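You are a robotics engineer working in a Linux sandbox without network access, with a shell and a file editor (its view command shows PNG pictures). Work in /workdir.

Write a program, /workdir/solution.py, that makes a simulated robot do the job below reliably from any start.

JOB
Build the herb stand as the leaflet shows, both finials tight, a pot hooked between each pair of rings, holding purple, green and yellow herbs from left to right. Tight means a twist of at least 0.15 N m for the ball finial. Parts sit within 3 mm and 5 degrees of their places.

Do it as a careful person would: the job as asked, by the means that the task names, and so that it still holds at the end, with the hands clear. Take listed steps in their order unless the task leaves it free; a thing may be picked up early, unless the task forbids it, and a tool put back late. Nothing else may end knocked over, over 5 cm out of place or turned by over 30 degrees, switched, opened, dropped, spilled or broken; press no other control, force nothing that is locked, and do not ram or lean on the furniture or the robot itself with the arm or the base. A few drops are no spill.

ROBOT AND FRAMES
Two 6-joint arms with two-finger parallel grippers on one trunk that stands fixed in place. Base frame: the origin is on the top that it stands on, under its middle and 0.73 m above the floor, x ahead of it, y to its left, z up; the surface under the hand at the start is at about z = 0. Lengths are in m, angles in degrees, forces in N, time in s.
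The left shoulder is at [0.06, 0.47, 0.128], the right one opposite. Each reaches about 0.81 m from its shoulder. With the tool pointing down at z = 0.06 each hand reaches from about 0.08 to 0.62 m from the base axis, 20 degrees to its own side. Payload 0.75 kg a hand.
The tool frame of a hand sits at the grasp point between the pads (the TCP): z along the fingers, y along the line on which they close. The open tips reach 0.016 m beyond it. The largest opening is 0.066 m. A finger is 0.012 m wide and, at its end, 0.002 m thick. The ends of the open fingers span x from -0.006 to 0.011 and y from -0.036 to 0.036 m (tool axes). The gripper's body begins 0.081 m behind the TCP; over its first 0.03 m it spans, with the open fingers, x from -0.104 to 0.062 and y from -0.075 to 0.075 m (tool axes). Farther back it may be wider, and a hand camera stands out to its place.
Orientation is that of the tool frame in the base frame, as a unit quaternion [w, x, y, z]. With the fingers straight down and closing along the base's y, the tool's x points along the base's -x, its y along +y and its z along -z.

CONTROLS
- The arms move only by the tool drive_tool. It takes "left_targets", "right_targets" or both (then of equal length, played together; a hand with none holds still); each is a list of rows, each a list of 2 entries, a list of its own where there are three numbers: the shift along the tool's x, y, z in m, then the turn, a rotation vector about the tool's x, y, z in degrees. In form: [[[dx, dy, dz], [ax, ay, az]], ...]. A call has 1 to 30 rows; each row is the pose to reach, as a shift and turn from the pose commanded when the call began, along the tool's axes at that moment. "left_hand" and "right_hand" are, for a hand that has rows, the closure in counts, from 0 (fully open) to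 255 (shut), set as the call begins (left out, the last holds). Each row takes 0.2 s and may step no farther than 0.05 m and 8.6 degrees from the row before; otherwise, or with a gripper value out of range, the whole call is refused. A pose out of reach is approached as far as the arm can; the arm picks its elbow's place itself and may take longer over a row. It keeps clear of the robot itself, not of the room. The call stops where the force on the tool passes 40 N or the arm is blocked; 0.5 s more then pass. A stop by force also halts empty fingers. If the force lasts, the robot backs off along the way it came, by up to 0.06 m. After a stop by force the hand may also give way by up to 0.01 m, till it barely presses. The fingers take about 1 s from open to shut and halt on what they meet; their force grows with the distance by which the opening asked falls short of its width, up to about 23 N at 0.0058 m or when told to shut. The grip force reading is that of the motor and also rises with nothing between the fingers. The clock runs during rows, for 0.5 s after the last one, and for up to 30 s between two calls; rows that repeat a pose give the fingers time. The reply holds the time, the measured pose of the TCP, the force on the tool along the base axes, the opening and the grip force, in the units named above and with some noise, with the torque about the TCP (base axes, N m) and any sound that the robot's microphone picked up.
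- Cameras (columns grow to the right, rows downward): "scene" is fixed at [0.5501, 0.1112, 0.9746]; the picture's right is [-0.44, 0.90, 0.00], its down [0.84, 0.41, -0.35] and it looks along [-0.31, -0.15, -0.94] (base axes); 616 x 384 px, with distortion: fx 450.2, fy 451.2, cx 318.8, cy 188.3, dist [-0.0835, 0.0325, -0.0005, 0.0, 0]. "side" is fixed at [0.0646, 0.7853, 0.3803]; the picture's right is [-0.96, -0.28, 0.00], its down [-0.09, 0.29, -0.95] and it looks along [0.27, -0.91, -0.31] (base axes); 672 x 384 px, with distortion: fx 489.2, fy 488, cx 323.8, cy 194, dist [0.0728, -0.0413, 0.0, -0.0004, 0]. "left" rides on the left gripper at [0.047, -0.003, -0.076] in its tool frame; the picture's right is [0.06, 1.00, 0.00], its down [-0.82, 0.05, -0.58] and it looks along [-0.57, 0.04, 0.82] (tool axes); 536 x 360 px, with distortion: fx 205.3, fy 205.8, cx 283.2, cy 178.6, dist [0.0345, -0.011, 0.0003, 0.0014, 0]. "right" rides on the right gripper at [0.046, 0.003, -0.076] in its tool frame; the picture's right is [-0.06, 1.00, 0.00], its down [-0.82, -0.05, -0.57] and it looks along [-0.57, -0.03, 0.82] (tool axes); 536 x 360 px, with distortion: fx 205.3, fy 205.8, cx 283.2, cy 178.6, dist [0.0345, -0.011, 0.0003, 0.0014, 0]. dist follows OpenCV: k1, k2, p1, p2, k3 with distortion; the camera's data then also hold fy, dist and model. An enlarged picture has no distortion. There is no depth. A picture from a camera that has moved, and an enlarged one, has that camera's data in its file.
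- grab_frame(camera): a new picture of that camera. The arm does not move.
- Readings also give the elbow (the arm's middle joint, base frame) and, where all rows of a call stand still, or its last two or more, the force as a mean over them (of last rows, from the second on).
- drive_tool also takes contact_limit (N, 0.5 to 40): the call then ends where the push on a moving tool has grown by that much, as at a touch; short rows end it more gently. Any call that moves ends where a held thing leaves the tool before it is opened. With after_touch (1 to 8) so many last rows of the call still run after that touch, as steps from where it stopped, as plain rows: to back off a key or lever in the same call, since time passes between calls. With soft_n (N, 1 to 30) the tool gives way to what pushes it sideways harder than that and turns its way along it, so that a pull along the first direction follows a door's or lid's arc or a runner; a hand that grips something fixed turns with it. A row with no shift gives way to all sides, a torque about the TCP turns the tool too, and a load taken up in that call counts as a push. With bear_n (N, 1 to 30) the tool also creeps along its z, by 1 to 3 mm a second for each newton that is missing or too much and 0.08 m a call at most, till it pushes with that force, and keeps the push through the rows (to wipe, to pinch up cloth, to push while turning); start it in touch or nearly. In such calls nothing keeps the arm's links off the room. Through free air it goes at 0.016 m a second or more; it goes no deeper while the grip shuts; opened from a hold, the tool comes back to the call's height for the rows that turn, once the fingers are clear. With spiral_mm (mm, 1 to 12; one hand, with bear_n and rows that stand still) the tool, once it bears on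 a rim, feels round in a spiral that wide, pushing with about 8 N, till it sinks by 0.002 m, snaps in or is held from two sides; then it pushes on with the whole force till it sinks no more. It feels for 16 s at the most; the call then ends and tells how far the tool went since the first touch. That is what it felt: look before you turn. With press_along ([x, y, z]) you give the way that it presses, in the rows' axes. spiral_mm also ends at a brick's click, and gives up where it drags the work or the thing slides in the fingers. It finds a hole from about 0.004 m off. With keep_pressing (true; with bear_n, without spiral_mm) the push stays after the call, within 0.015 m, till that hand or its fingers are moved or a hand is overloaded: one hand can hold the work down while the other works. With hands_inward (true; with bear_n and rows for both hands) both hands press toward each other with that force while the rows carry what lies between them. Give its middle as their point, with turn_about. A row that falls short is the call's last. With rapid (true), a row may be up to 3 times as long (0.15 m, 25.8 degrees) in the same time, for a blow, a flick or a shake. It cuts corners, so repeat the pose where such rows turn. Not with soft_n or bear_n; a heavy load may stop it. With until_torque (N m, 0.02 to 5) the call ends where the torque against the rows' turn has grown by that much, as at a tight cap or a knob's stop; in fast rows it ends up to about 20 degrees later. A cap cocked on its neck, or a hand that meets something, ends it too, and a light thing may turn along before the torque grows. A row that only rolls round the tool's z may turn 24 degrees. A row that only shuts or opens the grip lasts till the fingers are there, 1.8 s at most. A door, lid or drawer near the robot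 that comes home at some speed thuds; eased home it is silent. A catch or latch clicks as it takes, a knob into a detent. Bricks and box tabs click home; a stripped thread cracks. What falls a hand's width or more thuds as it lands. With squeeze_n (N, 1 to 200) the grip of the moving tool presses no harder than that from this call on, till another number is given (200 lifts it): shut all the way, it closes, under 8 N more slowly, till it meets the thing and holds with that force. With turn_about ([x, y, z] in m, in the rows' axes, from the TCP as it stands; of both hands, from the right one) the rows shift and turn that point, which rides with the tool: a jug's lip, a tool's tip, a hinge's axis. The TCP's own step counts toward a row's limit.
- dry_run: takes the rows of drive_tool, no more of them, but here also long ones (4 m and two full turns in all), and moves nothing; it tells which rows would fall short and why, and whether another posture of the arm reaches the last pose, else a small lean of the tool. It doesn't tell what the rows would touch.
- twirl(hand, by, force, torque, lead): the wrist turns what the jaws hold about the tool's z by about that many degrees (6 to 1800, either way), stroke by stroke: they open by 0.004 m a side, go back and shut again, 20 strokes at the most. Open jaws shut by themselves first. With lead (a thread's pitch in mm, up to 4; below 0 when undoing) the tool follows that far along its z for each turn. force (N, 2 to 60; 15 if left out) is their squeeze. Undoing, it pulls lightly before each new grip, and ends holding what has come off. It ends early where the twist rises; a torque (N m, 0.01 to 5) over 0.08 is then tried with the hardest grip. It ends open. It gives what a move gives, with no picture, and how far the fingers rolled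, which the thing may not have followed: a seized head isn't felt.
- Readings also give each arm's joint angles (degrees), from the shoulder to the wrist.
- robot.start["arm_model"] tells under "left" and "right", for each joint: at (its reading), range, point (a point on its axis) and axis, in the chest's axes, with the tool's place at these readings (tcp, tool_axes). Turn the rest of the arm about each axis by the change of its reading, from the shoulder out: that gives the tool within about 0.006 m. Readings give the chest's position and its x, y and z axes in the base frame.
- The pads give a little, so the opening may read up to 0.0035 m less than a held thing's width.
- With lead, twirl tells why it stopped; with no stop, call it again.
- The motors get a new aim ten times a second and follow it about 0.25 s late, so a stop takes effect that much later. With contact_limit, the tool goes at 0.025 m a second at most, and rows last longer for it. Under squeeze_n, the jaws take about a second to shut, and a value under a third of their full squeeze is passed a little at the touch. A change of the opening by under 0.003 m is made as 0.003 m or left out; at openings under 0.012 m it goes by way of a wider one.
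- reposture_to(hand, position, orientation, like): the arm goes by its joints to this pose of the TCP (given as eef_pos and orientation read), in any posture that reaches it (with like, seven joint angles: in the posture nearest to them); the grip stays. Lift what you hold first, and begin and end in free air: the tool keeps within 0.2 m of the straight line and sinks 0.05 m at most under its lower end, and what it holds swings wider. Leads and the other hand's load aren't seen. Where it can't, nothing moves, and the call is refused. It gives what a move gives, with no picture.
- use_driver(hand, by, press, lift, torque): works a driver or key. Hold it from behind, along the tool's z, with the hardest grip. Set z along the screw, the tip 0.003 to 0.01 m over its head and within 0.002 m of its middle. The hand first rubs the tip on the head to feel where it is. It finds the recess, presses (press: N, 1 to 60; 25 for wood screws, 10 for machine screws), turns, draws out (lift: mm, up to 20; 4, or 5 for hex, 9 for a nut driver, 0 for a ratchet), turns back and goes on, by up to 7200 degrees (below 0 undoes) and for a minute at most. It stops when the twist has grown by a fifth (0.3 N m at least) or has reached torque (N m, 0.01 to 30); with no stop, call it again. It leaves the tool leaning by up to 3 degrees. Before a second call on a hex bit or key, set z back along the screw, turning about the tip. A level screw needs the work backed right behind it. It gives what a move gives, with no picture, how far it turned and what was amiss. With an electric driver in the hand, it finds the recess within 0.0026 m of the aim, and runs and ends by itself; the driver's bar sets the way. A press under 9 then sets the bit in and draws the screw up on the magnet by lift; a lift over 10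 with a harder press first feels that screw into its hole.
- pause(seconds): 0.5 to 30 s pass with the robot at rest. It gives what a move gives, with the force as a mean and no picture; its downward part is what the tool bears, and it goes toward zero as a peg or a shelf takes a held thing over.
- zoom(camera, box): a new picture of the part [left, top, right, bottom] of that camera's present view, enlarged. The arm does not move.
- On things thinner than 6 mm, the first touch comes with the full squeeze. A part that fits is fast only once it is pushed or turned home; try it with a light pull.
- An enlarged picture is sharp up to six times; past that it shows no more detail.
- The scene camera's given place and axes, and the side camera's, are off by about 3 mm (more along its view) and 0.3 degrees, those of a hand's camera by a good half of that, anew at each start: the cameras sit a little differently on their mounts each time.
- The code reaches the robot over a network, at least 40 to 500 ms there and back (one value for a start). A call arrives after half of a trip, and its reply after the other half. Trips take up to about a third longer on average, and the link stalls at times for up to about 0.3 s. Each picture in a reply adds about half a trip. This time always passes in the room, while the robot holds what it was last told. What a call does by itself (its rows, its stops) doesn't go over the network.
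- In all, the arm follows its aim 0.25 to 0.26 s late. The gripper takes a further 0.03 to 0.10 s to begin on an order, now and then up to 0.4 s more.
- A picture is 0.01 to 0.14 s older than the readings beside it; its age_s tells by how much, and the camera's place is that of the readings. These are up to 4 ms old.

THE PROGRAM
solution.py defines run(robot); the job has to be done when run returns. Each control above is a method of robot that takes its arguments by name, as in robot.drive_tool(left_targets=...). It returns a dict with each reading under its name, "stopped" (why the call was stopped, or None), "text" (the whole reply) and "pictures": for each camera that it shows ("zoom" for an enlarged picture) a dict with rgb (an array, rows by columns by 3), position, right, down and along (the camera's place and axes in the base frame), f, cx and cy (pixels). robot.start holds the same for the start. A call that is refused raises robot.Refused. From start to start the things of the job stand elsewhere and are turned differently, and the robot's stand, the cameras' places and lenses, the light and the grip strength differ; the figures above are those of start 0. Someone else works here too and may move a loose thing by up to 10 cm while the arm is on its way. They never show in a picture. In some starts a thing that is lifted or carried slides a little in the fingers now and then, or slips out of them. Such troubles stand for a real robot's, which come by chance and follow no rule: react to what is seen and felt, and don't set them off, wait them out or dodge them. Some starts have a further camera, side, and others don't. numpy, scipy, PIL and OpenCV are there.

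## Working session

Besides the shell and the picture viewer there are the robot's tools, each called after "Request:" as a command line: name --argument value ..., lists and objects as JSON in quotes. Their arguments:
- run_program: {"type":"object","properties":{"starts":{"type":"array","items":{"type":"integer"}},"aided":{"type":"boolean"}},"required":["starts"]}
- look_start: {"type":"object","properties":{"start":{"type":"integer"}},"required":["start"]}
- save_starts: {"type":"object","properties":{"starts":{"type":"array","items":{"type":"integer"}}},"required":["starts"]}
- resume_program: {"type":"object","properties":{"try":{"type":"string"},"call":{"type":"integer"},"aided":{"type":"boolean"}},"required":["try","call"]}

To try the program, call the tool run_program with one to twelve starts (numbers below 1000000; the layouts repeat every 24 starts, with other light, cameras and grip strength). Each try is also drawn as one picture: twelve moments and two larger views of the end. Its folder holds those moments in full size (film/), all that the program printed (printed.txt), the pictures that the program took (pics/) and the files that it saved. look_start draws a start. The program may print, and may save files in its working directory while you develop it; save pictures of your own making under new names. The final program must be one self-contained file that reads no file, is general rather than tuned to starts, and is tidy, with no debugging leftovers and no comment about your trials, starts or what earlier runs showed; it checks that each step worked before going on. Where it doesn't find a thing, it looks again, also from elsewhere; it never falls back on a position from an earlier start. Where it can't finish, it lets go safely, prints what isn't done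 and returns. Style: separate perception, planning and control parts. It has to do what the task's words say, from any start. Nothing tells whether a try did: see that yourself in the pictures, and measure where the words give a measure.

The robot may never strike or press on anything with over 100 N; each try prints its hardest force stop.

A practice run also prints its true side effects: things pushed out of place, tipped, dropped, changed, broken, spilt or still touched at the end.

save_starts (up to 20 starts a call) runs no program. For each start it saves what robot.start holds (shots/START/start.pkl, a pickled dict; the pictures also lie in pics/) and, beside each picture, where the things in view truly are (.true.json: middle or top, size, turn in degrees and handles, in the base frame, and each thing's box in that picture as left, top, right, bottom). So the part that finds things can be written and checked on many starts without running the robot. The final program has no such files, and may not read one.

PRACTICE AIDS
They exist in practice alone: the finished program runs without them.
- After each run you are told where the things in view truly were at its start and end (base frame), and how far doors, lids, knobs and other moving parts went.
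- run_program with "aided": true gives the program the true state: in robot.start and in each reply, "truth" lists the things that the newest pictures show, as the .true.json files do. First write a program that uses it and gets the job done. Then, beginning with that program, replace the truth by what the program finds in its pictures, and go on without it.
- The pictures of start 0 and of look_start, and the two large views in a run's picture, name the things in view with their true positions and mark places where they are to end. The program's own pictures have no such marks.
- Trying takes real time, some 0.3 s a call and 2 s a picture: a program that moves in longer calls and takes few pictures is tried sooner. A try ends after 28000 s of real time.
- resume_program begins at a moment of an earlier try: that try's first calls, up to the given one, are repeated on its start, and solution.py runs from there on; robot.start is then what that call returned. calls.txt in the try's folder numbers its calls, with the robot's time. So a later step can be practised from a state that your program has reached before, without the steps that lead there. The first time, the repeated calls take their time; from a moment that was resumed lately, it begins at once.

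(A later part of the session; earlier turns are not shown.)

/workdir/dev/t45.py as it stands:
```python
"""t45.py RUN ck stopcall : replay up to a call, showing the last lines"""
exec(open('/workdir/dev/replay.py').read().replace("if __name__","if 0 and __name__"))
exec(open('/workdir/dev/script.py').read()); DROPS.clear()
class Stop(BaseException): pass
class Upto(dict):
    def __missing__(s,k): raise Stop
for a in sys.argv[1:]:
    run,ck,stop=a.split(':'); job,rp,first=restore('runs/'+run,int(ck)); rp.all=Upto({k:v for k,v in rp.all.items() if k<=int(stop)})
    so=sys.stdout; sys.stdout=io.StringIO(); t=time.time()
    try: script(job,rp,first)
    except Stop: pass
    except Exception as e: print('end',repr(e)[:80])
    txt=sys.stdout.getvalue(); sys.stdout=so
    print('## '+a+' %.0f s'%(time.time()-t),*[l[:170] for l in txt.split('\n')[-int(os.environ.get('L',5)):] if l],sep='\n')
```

```bash
cd /workdir && ls && wc -l src/*.py && cat dev/conf.json && cat /tmp/sv.sh
```

```text
build.sh
dev
ed.py
m.png
mont.py
pics
runs
shots
solution.py
src
src_c4
src_c5
src_c6
src_c7
src_c8
src_old
start0
v
   105 src/a_basics.py
   232 src/b_solids.py
    72 src/c_kin.py
   262 src/d_world.py
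   276 src/e_fit.py
   370 src/f_eyes.py
   381 src/g_plan.py
   205 src/h_ctrl.py
   129 src/i_job.py
   507 src/j_job.py
  2539 total
{"drops": {"48": [["post", 0, 1.0], ["pot", 1, 0.5], ["herb", 1, 0.5]], "50": [["name plate", 1, 0.5], ["finial", 1, 0.6], ["herb", 0, 1.0, 1]], "52": [["square rail", 1, 0.5], ["pot", 0, 1.0, 1]], "53": [["round rail", 1, 0.6], ["post", 1, 0.6, 1]], "55": [["pot", 1, 0.8, 1], ["herb", 1, 0.85, 1], ["finial", 0, 1.0]], "58": [["post", 1, 0.3], ["name plate", 0, 1.0], ["round rail", 0, 1.0]], "59": [["square rail", 1, 0.9], ["pot", 1, 0.3, 2], ["herb", 1, 0.3, 2]]}}for r in "$@"; do n=$(ls runs/$r/ck01_* | sed 's/.*_//; s/.pkl//'); L=60 python3 dev/t45.py $r:0:$n | grep "##\|tumbles\|recognise pot\|recognise sq\|end" | sed 's/recognise//; s/ head.*//; s/  */ /g' | tr '\n' '|' | cut -c1-420; echo; done
```

```bash
cd /workdir && cat src/a_basics.py src/b_solids.py
```

```text
"""Builds the herb stand of the leaflet with two arms.

Parts of this file, in order: rigid-body helpers, the shapes of the things, perception,
planning, control, and the steps of the job.
"""
import collections
import contextlib
import itertools
import math

import cv2
import numpy as np
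from scipy.optimize import linprog
from scipy.spatial import ConvexHull
from scipy.spatial.transform import Rotation

# ======================================================================================
# Rigid-body helpers
# ======================================================================================

MM = 0.001
DEG = math.pi / 180
X, Y, Z = np.eye(3)
HANDS = ("left", "right")
SIDE = {"left": 1.0, "right": -1.0}
OTHER = {"left": "right", "right": "left"}
DOWN = np.diag([-1.0, 1.0, -1.0])


def unit(v):
    v = np.asarray(v, float)
    return v / np.maximum(np.linalg.norm(v, axis=-1, keepdims=True), 1e-12)


def turn(axis, degrees):
    return Rotation.from_rotvec(unit(axis) * degrees * DEG).as_matrix()


def rotvec(rotation):
    return Rotation.from_matrix(rotation).as_rotvec()


def pose(position=(0, 0, 0), rotation=None):
    t = np.eye(4)
    t[:3, 3] = position
    if rotation is not None:
        t[:3, :3] = rotation
    return t


def inverse(t):
    return pose(-t[:3, :3].T @ t[:3, 3], t[:3, :3].T)


def apply(t, points):
    return np.asarray(points, float) @ t[:3, :3].T + t[:3, 3]


def shifted(t, shift):
    return pose(t[:3, 3] + shift, t[:3, :3])


def nudge(t, twist):
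    """The pose t after a small shift and turn, both given in its own axes."""
    return t @ pose(twist[:3], Rotation.from_rotvec(twist[3:]).as_matrix())


def twist_to(a, b):
    """The twist for which nudge(a, twist) is b."""
    d = inverse(a) @ b
    return np.concatenate([d[:3, 3], rotvec(d[:3, :3])])


def apart(a, b):
    """Distance in m and angle in degrees between two poses."""
    d = twist_to(a, b)
    return float(np.linalg.norm(d[:3])), float(np.linalg.norm(d[3:]) / DEG)


def angle_between(a, b):
    return math.acos(float(np.clip(unit(a) @ unit(b), -1, 1))) / DEG


def box_distance(points, low, high):
    return np.linalg.norm(np.maximum(np.maximum(low - points, points - high), 0), axis=-1)


def heading(v):
    return math.atan2(v[1], v[0]) / DEG


def wrap(degrees, period=360.0):
    return (degrees + period / 2) % period - period / 2


def spread(shift_mm, turn_deg):
    """A covariance of a pose from standard deviations along and about its own axes."""
    s = np.concatenate([np.broadcast_to(shift_mm, 3) * MM, np.broadcast_to(turn_deg, 3) * DEG])
    return np.diag(s ** 2)


def pointing_down(yaw=0.0, lean=0.0):
    """Tool axes for fingers that point down, leant toward the camera's side, then yawed."""
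    return turn(Z, yaw) @ turn(Y, lean) @ DOWN

# ======================================================================================
# Shapes of the things, as unions of convex solids (mm)
# ======================================================================================

BLACK, BROWN, WHITE, PINE, STEEL, BRASS, RIM, HOLLOW, CLAY, LEAF, PAPER, PALE, UNKNOWN = range(13)


class Solid:
    """The convex hull of some points, given in mm."""

    def __init__(self, points, tone, shown=True):
        self.points, self.tone, self.shown = np.asarray(points, float) * MM, tone, shown
        hull = ConvexHull(self.points)
        keys = np.round(hull.equations * [1, 1, 1, 10], 4) + 0.0
        _, first, face = np.unique(keys, axis=0, return_index=True, return_inverse=True)
        self.planes, face = hull.equations[first], face.ravel()
        ends, faces = [], []
        for i, (corners, neighbours) in enumerate(zip(hull.simplices, hull.neighbors)):
            for k, j in enumerate(neighbours):
                if i < j and face[i] != face[j]:
                    ends.append(np.delete(corners, k))
                    faces.append((face[i], face[j]))
        self.ends, self.faces = np.array(ends), np.array(faces)
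        self.triangles = self.points[hull.simplices]
        self.low, self.high = self.points.min(0), self.points.max(0)


class Shape:
    """Solids that move as one; richness scales how many points of its outline are looked at."""

    def __init__(self, solids, richness=1):
        self.solids, self.richness = solids, richness
        self.centres = np.array([s.points.mean(0) for s in solids])
        self.radii = np.array([np.linalg.norm(s.points - c, axis=1).max() for s, c in zip(solids, self.centres)])
        self.tones = np.array([s.tone for s in solids])
        self.planes = np.concatenate([s.planes for s in solids])
        first = np.cumsum([0] + [len(s.planes) for s in solids])
        self.edge_faces = np.concatenate([s.faces + n for s, n in zip(solids, first)])
        self.edge_ends = np.concatenate([s.points[s.ends] for s in solids])
        self.edge_solid = np.concatenate([np.full(len(s.ends), k) for k, s in enumerate(solids)])
        self.edge_shown = np.array([s.shown for s in solids])[self.edge_solid]
        self.points = np.concatenate([s.points for s in solids])
        self.low, self.high = self.points.min(0), self.points.max(0)
        self.middle = (self.low + self.high) / 2

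    def skin(self, spacing):
        """Points spread over the surface, about that far apart."""
        points = []
        for a, b, c in np.concatenate([s.triangles for s in self.solids]):
            n = int(np.ptp([a, b, c], axis=0).max() / spacing * 2) + 1
            i, j = np.array([(i, j) for i in range(n + 1) for j in range(n + 1 - i)]).T / n
            points.append(a + np.outer(i, b - a) + np.outer(j, c - a))
        points = np.concatenate([self.points] + points)
        return points[np.unique(np.round(points / spacing), axis=0, return_index=True)[1]]


def box(x, y, half_x, half_y, bottom, top, bevel=0.0):
    """Corner points of a box, with its edges bevelled if so wished."""
    middle, half = np.array([x, y, (bottom + top) / 2]), np.array([half_x, half_y, (top - bottom) / 2])
    signs = np.array(list(itertools.product((-1, 1), repeat=3)))
    if not bevel:
        return middle + signs * half
    return np.concatenate([middle + signs * (half - bevel * (1 - axis)) for axis in np.eye(3)])


def lathe(profile, axis=2, at=(0, 0, 0), sides=24):
    """Points of a turned shape; the profile lists (radius, place along the axis)."""
    a = np.arange(sides) * 2 * math.pi / sides
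    rings = np.concatenate([np.c_[r * np.cos(a), r * np.sin(a), np.full(sides, float(h))] for r, h in profile])
    return np.roll(rings, axis - 2, axis=1) + at


def strip(profile, half_width):
    """Points of a profile in x and z, drawn out along y."""
    return np.array([(x, s * half_width, z) for x, z in profile for s in (1, -1)], float)


def hidden(points):
    """A solid that only blocks the view and the way."""
    return Solid(points, UNKNOWN, shown=False)


BOTH = (1, -1)
BOARD_TOP, FOOT_TOP = 8.0, 28.0
SOCKET_X, SOCKET_Y, SOCKET_TOP, SLOT_X, SLOT_TOP = 25.0, 145.0, 56.0, -40.0, 40.0
HOLDER_X, HOLDER_Y, HOLDER_TOP, PLATE_HOLDER_X, BEARER_TOP = 80.0, 225.0, 33.0, 115.0, 17.9
COLLAR_TOP, SHOULDER, STUD_TOP, EYE_HEIGHT = 69.0, 130.0, 156.0, 16.0
RINGS, POT_PLACES = (14, 74, 102), (88.0, 0.0, -88.0)
POT_RIM, HOOK_X, HOOK_UNDERSIDE, BALL_MIDDLE = 58.2, 37.5, 78.8, 23.0

TABLE = Shape([Solid(box(20, 0, 360, 580, -30, 0), PINE, shown=False)])
WALLS = Shape([hidden(box(0, -655, 700, 50, -30, 900)), hidden(box(435, 0, 50, 700, -30, 900))])
PLINTHS = Shape([hidden(lathe([(56, 0), (56, 60), (40, 130)], sides=10)),
                 hidden(np.concatenate([lathe([(28, 120)], sides=8), lathe([(70, 700)], at=(-240, 0, 0), sides=8)]))]
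                + [hidden(lathe(profile, at=(60, s * 470, 0), sides=10)) for s in BOTH
                   for profile in ([(112, 0), (112, 18)], [(68, 0), (68, 85), (58, 220)])]
                + [hidden(box(-60, s * 470, 70, 62, 0, 60)) for s in BOTH])
BOARD = Shape([Solid(box(-20, 0, 155, 360, BOARD_TOP - 0.3, BOARD_TOP), WHITE),
               Solid(box(PLATE_HOLDER_X, 0, 12.2, 34.9, 7, 19.9), PINE), hidden(box(PLATE_HOLDER_X, 0, 5.5, 34.95, 7, 19.95))]
              + [Solid(box(HOLDER_X, s * HOLDER_Y, 19.9, 19.9, 7, HOLDER_TOP), PINE) for s in BOTH]
              + [hidden(box(HOLDER_X, s * HOLDER_Y, 9, 9, 30, HOLDER_TOP + 0.05)) for s in BOTH]
              + [Solid(box(-124.8, s * 44, 44.8, 5, 7, BEARER_TOP), PINE) for s in BOTH], richness=2)
FOOT = Shape([Solid(box(0, 0, 60, 175, 8.2, FOOT_TOP, 2.4), BROWN)]
             + [Solid(box(*wall, FOOT_TOP - 0.3, SLOT_TOP, 0.5), BLACK) for s in BOTH
                for wall in ((SLOT_X + s * 6.6, 0, 3, 49.9), (SLOT_X, s * 46.9, 4.1, 3))]
             + [Solid(box(SOCKET_X, s * SOCKET_Y, 22, 22, 27, FOOT_TOP + 0.35), BLACK) for s in BOTH]
             + [Solid(box(SOCKET_X, s * SOCKET_Y, 12.55, 12.55, 26, SOCKET_TOP, 0.4), BLACK) for s in BOTH], richness=3)
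LEAFLET = Shape([Solid(strip([(-96.5, 2), (-94, 0), (58, 263), (55.5, 265)], 210), PAPER),
                 hidden(strip([(-85, 0), (96, 0), (48, 235)], 185))])
POST = Shape([Solid(box(0, 0, 7, 7, 0, SHOULDER - 0.5, 0.5), BLACK), Solid(box(0, 0, 10.9, 10.9, 65.5, COLLAR_TOP), BLACK),
              Solid(lathe([(3.8, 120), (3.8, STUD_TOP - 0.8), (2.8, STUD_TOP + 0.2)], sides=16), STEEL)])
PLATE = Shape([Solid(box(0, 0, 3, 43, 0, 36, 0.6), BLACK)])
SQUARE_RAIL = Shape([Solid(box(0, 0, 6, 134, -7.2, 7.2), BLACK)]
                    + [Solid(box(*wall, -7.9, 7.9), BLACK) for s, t in itertools.product(BOTH, BOTH)
                       for wall in ((t * 9.8, s * SOCKET_Y, 2.15, 11.95), (0, s * SOCKET_Y + t * 9.8, 11.95, 2.15))], richness=2)
ROUND_RAIL = Shape([Solid(lathe([(5.9, -136), (5.9, 136)], axis=1), BLACK)]
                   + [Solid(lathe([(11, -8), (11, 8)], at=(0, s * SOCKET_Y, 0)), BLACK) for s in BOTH]
                   + [Solid(lathe([(6, -2), (7.8, -0.7), (7.8, 0.7), (6, 2)], 1, (0, s * y, 0), 16), BRASS)
                      for s in BOTH for y in RINGS], richness=2)
FINIAL = Shape([Solid(lathe([(11.2, 0), (9.1, 13)]), BLACK),
                Solid(lathe([(9.1, 13), (13.5, 18.1), (14, 27.7), (11.4, 33.3), (6.4, 36.4), (0.5, 37)]), BLACK)])
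POT = Shape([Solid(lathe([(20.5, 0), (27.8, POT_RIM - 1.5)]), STEEL),
             Solid(lathe([(28.4, POT_RIM - 1.5), (28.4, POT_RIM)], sides=32), RIM),
             Solid(lathe([(25, POT_RIM - 1), (25, POT_RIM + 0.05)], sides=32), HOLLOW)]
            + [Solid(strip(profile, 9.9), STEEL) for profile in (
                [(28.1, 1.5), (30.9, 1.5), (30.9, 79), (28.1, 79)], [(28.1, 79), (31, 82.1), (44, 82.1), (46.8, 79)],
                [(46.8, 79), (44, 79), (44, 67), (46.8, 67)], [(44, 67), (46.8, 67), (49.4, 63.7), (47.2, 62.7)])])
HERB = Shape([Solid(lathe([(16.3, 0), (22.2, 47)]), CLAY),
              Solid(lathe([(21, 48), (23.7, 62), (23.7, 86), (16, 100), (3.5, 104.5)], sides=12), LEAF)])

# The gripper in tool axes; a finger is given from its pad's face.
BLADE = np.array([(7.75, 0.15, 17.1), (7.75, 1.8, 17.1), (-2.15, 0.15, 17.1), (-2.15, 1.8, 17.1), (-24.5, 6.1, -48.4),
                  (-23.5, 16.1, -48.4), (19.1, 7.5, -38.4), (19.1, 25.1, -38.4)])
KNUCKLE = np.concatenate([lathe([(11.5, 4), (11.5, 27)], 1, (21.5, 0, -56), 8), box(2, 18, 28, 10, -81, -58)])
FINGERS = {s: Shape([Solid(BLADE * [1, s, 1], BLACK), hidden(KNUCKLE * [1, s, 1])]) for s in BOTH}
PALM = Shape([hidden(box(0, 0, 36, 72, -100, -81)), hidden(box(0, 0, 30, 32, -215, -100)),
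              hidden(strip([(-104, -120), (-88, -96), (-30, -125), (-30, -155), (-70, -150)], 26)),
              hidden(strip([(64, -76), (34, -96), (30, -125), (66, -100)], 22))])
UPPER_ARM = Shape([hidden(box(0, 0, 45, 35, -20, 340))])
FOREARM = Shape([hidden(box(0, 0, 32, 38, -30, 325))])
PAD_X, FINGER_TIP, WIDEST = 2.8 * MM, 17.1 * MM, 66 * MM


class Grasp:
    """Where the tool is in a thing's axes when it holds the thing; sizes are given in mm."""

    def __init__(self, point, closing, approach, depth, width, opening, lean=0.0, cost=0.0, centred=False):
        """The pads meet at the point, which lies that deep beyond the TCP; the tool leans about the closing line."""
        axes = np.column_stack([np.cross(closing, approach), closing, approach]) @ turn(Y, lean)
        self.point = np.array([0 if centred else PAD_X, 0, depth * MM])
        self.tool = pose(np.array(point) * MM - axes @ self.point, axes)
        self.width, self.opening, self.cost = width * MM, opening * MM, cost

    def catches(self, gap):
        """Whether shut fingers at this gap have the thing between them."""
        return max(0.4 * self.width - 0.0005, self.width - 0.012) < gap < self.width + 0.006


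class Kind:
    """A sort of part: its shape, the ways it rests, its symmetry, and how it may be held."""

    def __init__(self, name, shape, rests, looks, spins, grasps, keys, likenesses=()):
        """A rest is a turn from upright, and the step and range of the headings that look different.

        A look gives the hues by which the part is searched for, and the rests to which they apply.
        The likenesses are turns that leave the silhouette much the same.
        """
        self.name, self.shape, self.looks, self.grasps = name, shape, looks, grasps
        self.rests = [pose(-Z * (shape.points @ r[2]).min(), r) for r, _, _ in rests]
        self.headings = [np.arange(0, span, step) for _, step, span in rests]
        self.spins = np.array([pose(rotation=turn(Z, 360 * k / spins)) for k in range(spins)])
        self.round = spins > 4
        self.keys = np.array(keys, float) * MM
        self.likenesses = [pose(rotation=r) for r in likenesses]
        self.skin = shape.skin(7 * MM)


def leans(most, step=15):
    return range(-most, most + 1, step)


def lying_on(down):
    """The turn that brings a direction in a thing's axes to point down."""
    return turn(np.cross(down, -Z), angle_between(down, -Z))


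def wall_grasps():
    """Grasps of a pot's wall, one finger inside and one outside, away from the hook."""
    for around, side, lean in itertools.product(range(90, 271, 30), BOTH, leans(45)):
        if abs(lean) < 45 or abs(around - 180) != 30:
            axes = turn(Z, around) @ turn(Y, 6)
            yield Grasp(turn(Z, around) @ [24.6, 0, POT_RIM - 10], side * axes[:, 0], -axes[:, 2], 7, 3, 24, lean, abs(lean) / 30)


def bar_grasps(rolls, width, along=0):
    """Grasps of a rail's bar from sides that are rolled about its length; a deep one holds better, a narrow one needs less room."""
    for depth, opening, tilts, cost in ((6, 34, leans(20, 10), 0), (10, 34, leans(40, 10), 0.3), (12, width + 7, leans(30), 1.5)):
        for roll, lean in itertools.product(rolls, tilts):
            yield Grasp((0, along, 0), turn(Y, roll) @ X, turn(Y, roll) @ -Z, depth, width, opening, lean, cost + abs(wrap(roll, 90)) / 60)


def edge_grasps():
    """Grasps of a plate that lies flat, across its height and near one end, with just the tips of the fingers."""
    for s, t, lean in itertools.product(BOTH, BOTH, leans(30)):
        yield Grasp((0, s * 28, 18), t * Z, X, 17.1 - (1.7 - 5 * math.sin(abs(lean) * DEG)) / math.cos(lean * DEG), 36, 52, lean, abs(lean) / 30)


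UPRIGHT = np.eye(3)
EYES = [(0, s * SOCKET_Y, 0) for s in BOTH]
DARK, SHINY = {BLACK: "dark"}, {STEEL: "shiny", RIM: "shiny", HOLLOW: "shiny"}
FOOT_KIND = Kind("foot", FOOT, [(UPRIGHT, 6, 180)], [({BROWN: "brown"}, [0])], 1, [], [(0, 0, 0)])
POSTS = Kind("post", POST, [(UPRIGHT, 45, 90), (turn(Y, 85.5), 6, 360), (turn(Y, 93.2), 6, 360)], [(DARK, [0, 1, 2])], 4,
             [Grasp((0, 0, 95), Y, -Z, 6, 14, 36, a, max(0, -a) / 30) for a in leans(60)]
             + [Grasp((0, 0, z), Y, -Z, 12, 14, 26, s * a, 1 + abs(z - 95) / 60) for z in (12, 38, 95, 118) for s in BOTH for a in (50, 62, 90)],
             box(0, 0, 7, 7, 0, 0)[::2])
PLATES = Kind("name plate", PLATE, [(UPRIGHT, 6, 180), (turn(Y, 90), 10, 180)], [(DARK, [0, 1])], 2,
              [Grasp((0, 0, 28), X, -Z, 9, 6, 28, a) for a in leans(45)] + list(edge_grasps()), [(0, s * 43, 0) for s in BOTH])
SQUARE_RAILS = Kind("square rail", SQUARE_RAIL, [(UPRIGHT, 2, 180)], [(DARK, [0])], 2,
                    [*bar_grasps([0], 12), *(g for s in BOTH for g in bar_grasps((90, -90), 16, s * 28))], EYES,
                    [UPRIGHT, turn(Y, 90), turn(Y, -90)])
ROUND_RAILS = Kind("round rail", ROUND_RAIL, [(UPRIGHT, 2, 180)], [({BLACK: "dark", BRASS: "brass"}, [0])], 2,
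                   [*bar_grasps(leans(24, 12), 12), *(g for s in BOTH for g in bar_grasps((60, 85, -60, -85), 12, s * 28))], EYES,
                   [turn(Y, roll) for roll in range(-80, 81, 20)])
FINIALS = Kind("finial", FINIAL, [(UPRIGHT, 360, 360), (turn(Y, 87), 30, 360)], [(DARK, [0, 1])], 24,
               [Grasp((0, 0, BALL_MIDDLE), Y, -Z, 8, 27.5, 44, a, centred=True) for a in leans(90)]
               + [Grasp((0, 0, 18.5), s * Z, X, 9, 37, 54, cost=0.5) for s in BOTH], [(0, 0, 0)])
POTS = Kind("pot", POT, [(UPRIGHT, 360, 360)] + [(lying_on(down), 30, 360) for down in ((36, 92, -14), (36, -92, -14), (96, 0, -28))],
            [({HOLLOW: "grey"}, [0]), (SHINY, [0]), (SHINY, [1, 2, 3])], 1,
            list(wall_grasps()), [(HOOK_X, s * 10, 65) for s in BOTH], [turn(Z, a) for a in range(0, 360, 20)])
HERBS = Kind("herb", HERB, [(UPRIGHT, 360, 360), (turn(Y, 86), 20, 360)], [({CLAY: "dark", LEAF: "leaf"}, [0, 1])], 24,
             [Grasp((0, 0, 74), Y, -Z, 6, 43, 64, a, 1.0 if 0 < a < 60 else 0.0) for a in leans(90)], [(0, 0, 0)])
RAILS = (SQUARE_RAILS, ROUND_RAILS)
```

```bash
cd /workdir && cat src/e_fit.py
```

```text
# ======================================================================================
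# Perception: pictures, and fitting the outlines of known shapes to them
# ======================================================================================

TONE_COLOURS = np.array([[32, 30, 30], [140, 82, 55], [185, 182, 180], [200, 165, 112], [140, 138, 140], [175, 125, 45],
                         [190, 190, 192], [110, 110, 112], [70, 52, 40], [70, 75, 50], [190, 187, 185],
                         [150, 140, 135], [0, 0, 0]], float)
EDGE_NOISE = 0.7
ROUGHNESS = np.where(np.arange(UNKNOWN + 1) == LEAF, 2.0, 0.1) * MM


def contrast_tables():
    """For each tone against each other: the step in log colour, its direction, and whether it may go either way."""
    step = np.log(TONE_COLOURS[None] + 14) - np.log(TONE_COLOURS[:, None] + 14)
    size, way, either = np.linalg.norm(step, axis=2), unit(step), np.zeros(step.shape[:2], bool)
    for bright, other in itertools.product((STEEL, RIM), (WHITE, PINE, STEEL, HOLLOW, PAPER, PALE)):
        if (bright, other) != (RIM, HOLLOW):
            for pair in ((bright, other), (other, bright)):
                either[pair], size[pair], way[pair] = True, 0.6, unit([1, 1, 1])
    size[UNKNOWN] = size[:, UNKNOWN] = size[[BROWN, WHITE, PINE, BRASS], PALE] = size[STEEL, STEEL] = 0
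    size[PAPER, [PALE, WHITE]] = 0
    size[np.ix_([BLACK, CLAY, LEAF], [BLACK, CLAY, LEAF])] = 0
    return size, way, either


CONTRAST, CONTRAST_WAY, EITHER_WAY = contrast_tables()


class View:
    """A picture together with the node of the camera that took it."""

    def __init__(self, picture, camera):
        self.rgb = np.asarray(picture["rgb"], np.float32)
        self.camera = camera
        self.f = np.array([picture["f"], picture.get("fy", picture["f"])], float)
        self.centre = np.array([picture["cx"], picture["cy"]], float)
        self.dist = np.array(picture.get("dist", np.zeros(5)), float)
        self.size = np.array(self.rgb.shape[1::-1], float)
        self.smooth = cv2.GaussianBlur(self.rgb, (0, 0), 0.6)

    def project(self, points):
        """Pixels of points in the world, and their depths."""
        p = apply(inverse(self.camera.world), points)
        depth = p[..., 2]
        xy = np.clip(p[..., :2] / np.maximum(depth, 1e-4)[..., None], -1.9, 1.9)
        x, y = xy[..., 0], xy[..., 1]
        k1, k2, p1, p2, k3 = self.dist
        r2 = np.minimum(x * x + y * y, 3.2)
        gain = 1 + r2 * (k1 + r2 * (k2 + r2 * k3))
        bent = np.stack([x * gain + 2 * p1 * x * y + p2 * (r2 + 2 * x * x),
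                         y * gain + p1 * (r2 + 2 * y * y) + 2 * p2 * x * y], -1)
        return bent * self.f + self.centre, depth

    def inside(self, pixels, margin=0.0):
        return np.all((pixels >= margin) & (pixels <= self.size - 1 - margin), axis=-1)

    def ray(self, pixel):
        """The direction in the world in which a pixel looks."""
        k = np.array([[self.f[0], 0, self.centre[0]], [0, self.f[1], self.centre[1]], [0, 0, 1]])
        xy = cv2.undistortPoints(np.array(pixel, float).reshape(-1, 1, 2), k, self.dist)[:, 0]
        rays = unit(np.c_[xy, np.ones(len(xy))]) @ self.camera.world[:3, :3].T
        return rays.reshape(np.shape(pixel)[:-1] + (3,))

    def sample(self, pixels, image=None):
        grid = np.asarray(pixels, np.float32)
        flat = grid.reshape(-1, 2)
        flat = np.concatenate([flat, np.zeros((-len(flat) % 512, 2), np.float32)]).reshape(-1, 512, 2)
        image = self.smooth if image is None else image
        got = cv2.remap(image, flat, None, cv2.INTER_LINEAR, borderMode=cv2.BORDER_REPLICATE)
        return got.reshape((-1,) + image.shape[2:])[:grid.size // 2].reshape(grid.shape[:-1] + image.shape[2:])


class Outline:
    """Points on the outlines that a view should show, with the contrast expected at each."""

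    def __init__(self, view, bodies, watched, spacing=4.0, most=260):
        self.view = view
        eye = view.camera.world[:3, 3]
        found = [self._silhouette(body, eye, spacing, most) for body in watched]
        self.bodies = list(watched)
        self.owner = np.concatenate([np.full(len(f[0]), k) for k, f in enumerate(found)])
        self.points, self.outward, self.tone = (np.concatenate(a) for a in zip(*found))
        world, outward = self._world()
        reach = np.linalg.norm(world - eye, axis=1)
        step = outward * (reach * 1.5 / view.f[0])[:, None]
        n = len(world)
        rays = unit(np.concatenate([world - 0.25 * step, world + step, world + 2.2 * step]) - eye)
        depth, tone = cast(eye, rays, bodies)
        beyond = tone[n:2 * n]
        keep = (depth[:n] > reach - 0.006) & (tone[:n] == self.tone) & (depth[n:2 * n] > reach - 0.004)
        keep &= (beyond == tone[2 * n:]) & (CONTRAST[self.tone, beyond] > 0)
        self.beyond, self.slop = beyond, np.hypot(1, ROUGHNESS[self.tone] * view.f[0] / reach / EDGE_NOISE)
        self._select(keep)

    def _select(self, keep):
        for name in ("owner", "points", "outward", "tone", "beyond", "slop"):
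            setattr(self, name, getattr(self, name)[keep])

    def _silhouette(self, body, eye, spacing, most):
        shape, world = body.shape, body.world
        o = apply(inverse(world), eye)
        front = shape.planes[:, :3] @ o + shape.planes[:, 3] > 0
        edges = np.flatnonzero((front[shape.edge_faces[:, 0]] != front[shape.edge_faces[:, 1]]) & shape.edge_shown)
        a, b = shape.edge_ends[edges, 0], shape.edge_ends[edges, 1]
        near = np.maximum(np.minimum(np.linalg.norm(a - o, axis=1), np.linalg.norm(b - o, axis=1)), 0.05)
        near = np.minimum(near, np.maximum(np.linalg.norm((a + b) / 2 - o, axis=1), 0.05))
        count = np.linalg.norm(np.cross(b - a, unit((a + b) / 2 - o)), axis=1) / near * self.view.f[0] / spacing
        total = np.concatenate([[0], np.cumsum(np.minimum(count, 600))])
        marks = np.arange(0.5, total[-1])
        k = np.searchsorted(total, marks) - 1
        share = (marks - total[k]) / (total[k + 1] - total[k])
        points = a[k] + (b - a)[k] * share[:, None]
        pixels, depth = self.view.project(apply(world, points))
        seen = np.flatnonzero((depth > 0.02) & self.view.inside(pixels, 3))
        seen = seen[np.linspace(0, len(seen) - 1, min(len(seen), most * shape.richness)).astype(int)]
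        k, points = k[seen], points[seen]
        solid = shape.edge_solid[edges[k]]
        outward = unit(np.cross(a[k] - o, b[k] - o))
        outward *= np.sign(np.sum(outward * (points - shape.centres[solid]), 1))[:, None]
        return points, outward, shape.tones[solid]

    def _world(self):
        points, outward = np.zeros_like(self.points), np.zeros_like(self.points)
        for k, body in enumerate(self.bodies):
            mine, world = self.owner == k, body.world
            points[mine] = apply(world, self.points[mine])
            outward[mine] = self.outward[mine] @ world[:3, :3].T
        return points, outward

    def linearise(self, free):
        """Pixels, normals, and how each point moves along its normal with each free node's twist.

        A normal is one pixel long, or longer where the outline is rough.
        """
        world, outward = self._world()
        pixels, depth = self.view.project(world)
        eps = 1e-5
        flow = np.stack([(self.view.project(world + eps * axis)[0] - pixels) / eps for axis in np.eye(3)], -1)
        along = np.cross(outward, world - self.view.camera.world[:3, 3])
        tangent = unit(np.einsum("nij,nj->ni", flow, along))
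        normal = np.c_[tangent[:, 1], -tangent[:, 0]]
        normal *= np.sign(np.einsum("ni,nij,nj->n", normal, flow, outward))[:, None]
        gain = np.einsum("ni,nij->nj", normal, flow)
        jacobian = np.zeros((len(world), 6 * len(free)))
        carriers = self.view.camera.chain()
        for k, node in enumerate(free):
            moves = np.array([float(node in b.chain()) for b in self.bodies]) - float(node in carriers)
            t = node.world
            block = np.c_[gain @ t[:3, :3], np.cross(world - t[:3, 3], gain) @ t[:3, :3]]
            jacobian[:, 6 * k:6 * k + 6] = block * moves[self.owner][:, None]
        return pixels, normal * self.slop[:, None], jacobian / self.slop[:, None]

    def profiles(self, pixels, normal, reach):
        """Along each normal, in halves of its length: the slope of the colour, and how like an outline it is."""
        offsets = np.arange(-2 * reach - 2, 2 * reach + 3) * 0.5
        spots = pixels[:, None] + normal[:, None] * offsets[None, :, None]
        side = np.c_[normal[:, 1], -normal[:, 0]][:, None] * 0.8
        colour = (self.view.sample(spots + side) + self.view.sample(spots - side)) / 2
        way = CONTRAST_WAY[self.tone, self.beyond]
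        slope = np.einsum("nkc,nc->nk", colour[:, 3:-1] - colour[:, 1:-3], way)
        logs = np.log(colour + 14)
        jump = np.einsum("nkc,nc->nk", logs[:, 4:] - logs[:, :-4], way)
        either = EITHER_WAY[self.tone, self.beyond]
        slope[either], jump[either] = np.abs(slope[either]), np.abs(jump[either])
        like = np.clip(jump / (0.36 * CONTRAST[self.tone, self.beyond])[:, None], 0, 1.0)
        return slope, like * self.view.inside(spots[:, 2:-2], 1)


class Fit:
    """Adjusts the free nodes until the watched shapes' outlines lie on the edges in the views."""

    def __init__(self, views, bodies, free, watched=None):
        self.views, self.bodies, self.free = views, bodies, free
        self.watched = [b for b in (bodies if watched is None else watched) if b.shape.edge_shown.any()]
        self.start = [n.local.copy() for n in free]
        self.prior = np.zeros((6 * len(free),) * 2)
        for k, node in enumerate(free):
            self.prior[6 * k:6 * k + 6, 6 * k:6 * k + 6] = node.cov + 1e-14 * np.eye(6)
        self.cov = self.prior
        self.matched, self.expected = {}, {}

    def _offset(self):
        return np.concatenate([twist_to(s, n.local) for s, n in zip(self.start, self.free)])

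    def _move(self, step):
        for k, node in enumerate(self.free):
            node.local = nudge(node.local, step[6 * k:6 * k + 6])

    def _outlines(self, spacing):
        outlines = [Outline(v, self.bodies, self.watched, spacing) for v in self.views]
        return [o for o in outlines if len(o.points)]

    def search(self, width=1.0, reach=36, draws=1500):
        """A coarse random search within the prior, for a start that is many pixels off."""
        rng = np.random.default_rng(0)
        jacobians, likes = [], []
        for outline in self._outlines(7.0):
            pixels, normal, jacobian = outline.linearise(self.free)
            jacobians.append(jacobian)
            likes.append(outline.profiles(pixels, normal, reach)[1])
        if not jacobians:
            return self
        jacobian, like = np.concatenate(jacobians).astype(np.float32), np.concatenate(likes).astype(np.float32)
        rows = np.arange(len(like))[None] * like.shape[1]
        offset, precision = self._offset(), np.linalg.inv(self.prior)
        mean, cov = np.zeros(len(offset)), self.prior * width ** 2
        for _ in range(7):
            blur = np.clip(0.3 * math.sqrt(np.median(np.sum(jacobian @ cov * jacobian, 1))), 0.7, 6)
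            wide = cv2.dilate(like, np.ones((1, 2 * int(blur) + 1), np.uint8))
            wide = cv2.GaussianBlur(wide, (int(12 * blur) | 1, 1), 2 * blur)
            steps = mean + rng.standard_normal((draws, len(mean))) @ np.linalg.cholesky(cov + 1e-14 * np.eye(len(mean))).T
            steps[0] = mean
            index = np.clip(2 * (steps.astype(np.float32) @ jacobian.T + reach) + 0.5, 0, like.shape[1] - 1).astype(int)
            total = steps + offset
            score = wide.ravel()[rows + index].sum(1) - 0.7 * np.sum(total @ precision * total, 1)
            elite = steps[np.argsort(-score)[:draws // 30]]
            mean, cov = elite.mean(0), 1.5 * np.cov(elite.T) + 0.02 * cov
        self._move(mean)
        return self

    def refine(self, reaches=(6, 4, 3, 2)):
        precision = np.linalg.inv(self.prior)
        for round_, reach in enumerate(reaches):
            if round_ != len(reaches) - 1 or round_ == 0:
                outlines = self._outlines(4.0)
            if not outlines:
                return self
            parts = [self._measure(o, reach) for o in outlines]
            jacobian, miss, trust = (np.concatenate(a) for a in zip(*parts))
            offset = self._offset()
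            step = np.zeros(len(offset))
            for limit in np.geomspace(reach + 1, max(0.45 * reach, 1.2), 5):
                left = miss - jacobian @ step
                weight = trust * np.clip(1 - (left / limit) ** 2, 0, 1) ** 2 / EDGE_NOISE ** 2
                information = jacobian.T @ (jacobian * weight[:, None]) + precision
                step = np.linalg.solve(information, jacobian.T @ (weight * miss) - precision @ offset)
            self._move(step)
        self.cov = np.linalg.inv(information)
        self.left, self.trust, self.outlines = miss - jacobian @ step, trust, outlines
        good = (trust > 0.25) & (np.abs(self.left) < 1.2)
        owner = np.concatenate([o.owner for o in outlines])
        self.expected = {b: int(np.sum(owner == k)) for k, b in enumerate(self.watched)}
        self.matched = {b: int(np.sum(good[owner == k])) for k, b in enumerate(self.watched)}
        return self

    def _measure(self, outline, reach):
        pixels, normal, jacobian = outline.linearise(self.free)
        slope, like = outline.profiles(pixels, normal, reach + 1)
        offsets = np.arange(-2 * reach - 2, 2 * reach + 3) * 0.5
        peak = np.zeros(slope.shape, bool)
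        peak[:, 1:-1] = (slope[:, 1:-1] >= slope[:, :-2]) & (slope[:, 1:-1] > slope[:, 2:])
        merit = peak * like * np.sqrt(np.maximum(slope, 0)) * np.exp(-0.5 * (offsets / (reach + 1)) ** 2)
        k = np.clip(merit.argmax(1), 1, len(offsets) - 2)
        n = np.arange(len(k))
        before, at, after = slope[n, k - 1], slope[n, k], slope[n, k + 1]
        fine = np.clip(0.5 * (before - after) / np.minimum(before - 2 * at + after, -1e-6), -1, 1)
        return jacobian, offsets[k] + 0.5 * fine, like[n, k] * (merit[n, k] > 0)

    def share(self, bodies=None):
        """The part of the expected outline that was found."""
        bodies = self.watched if bodies is None else bodies
        expected = sum(self.expected.get(b, 0) for b in bodies)
        return sum(self.matched.get(b, 0) for b in bodies) / max(expected, 1)

    def merit(self, body):
        """Outline points found, less a part of those that were missed."""
        return 1.7 * self.matched.get(body, 0) - 0.7 * self.expected.get(body, 0)

    def cov_of(self, node):
        k = 6 * self.free.index(node)
        return self.cov[k:k + 6, k:k + 6]

    def undo(self):
        for node, start in zip(self.free, self.start):
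            node.local = start.copy()
```

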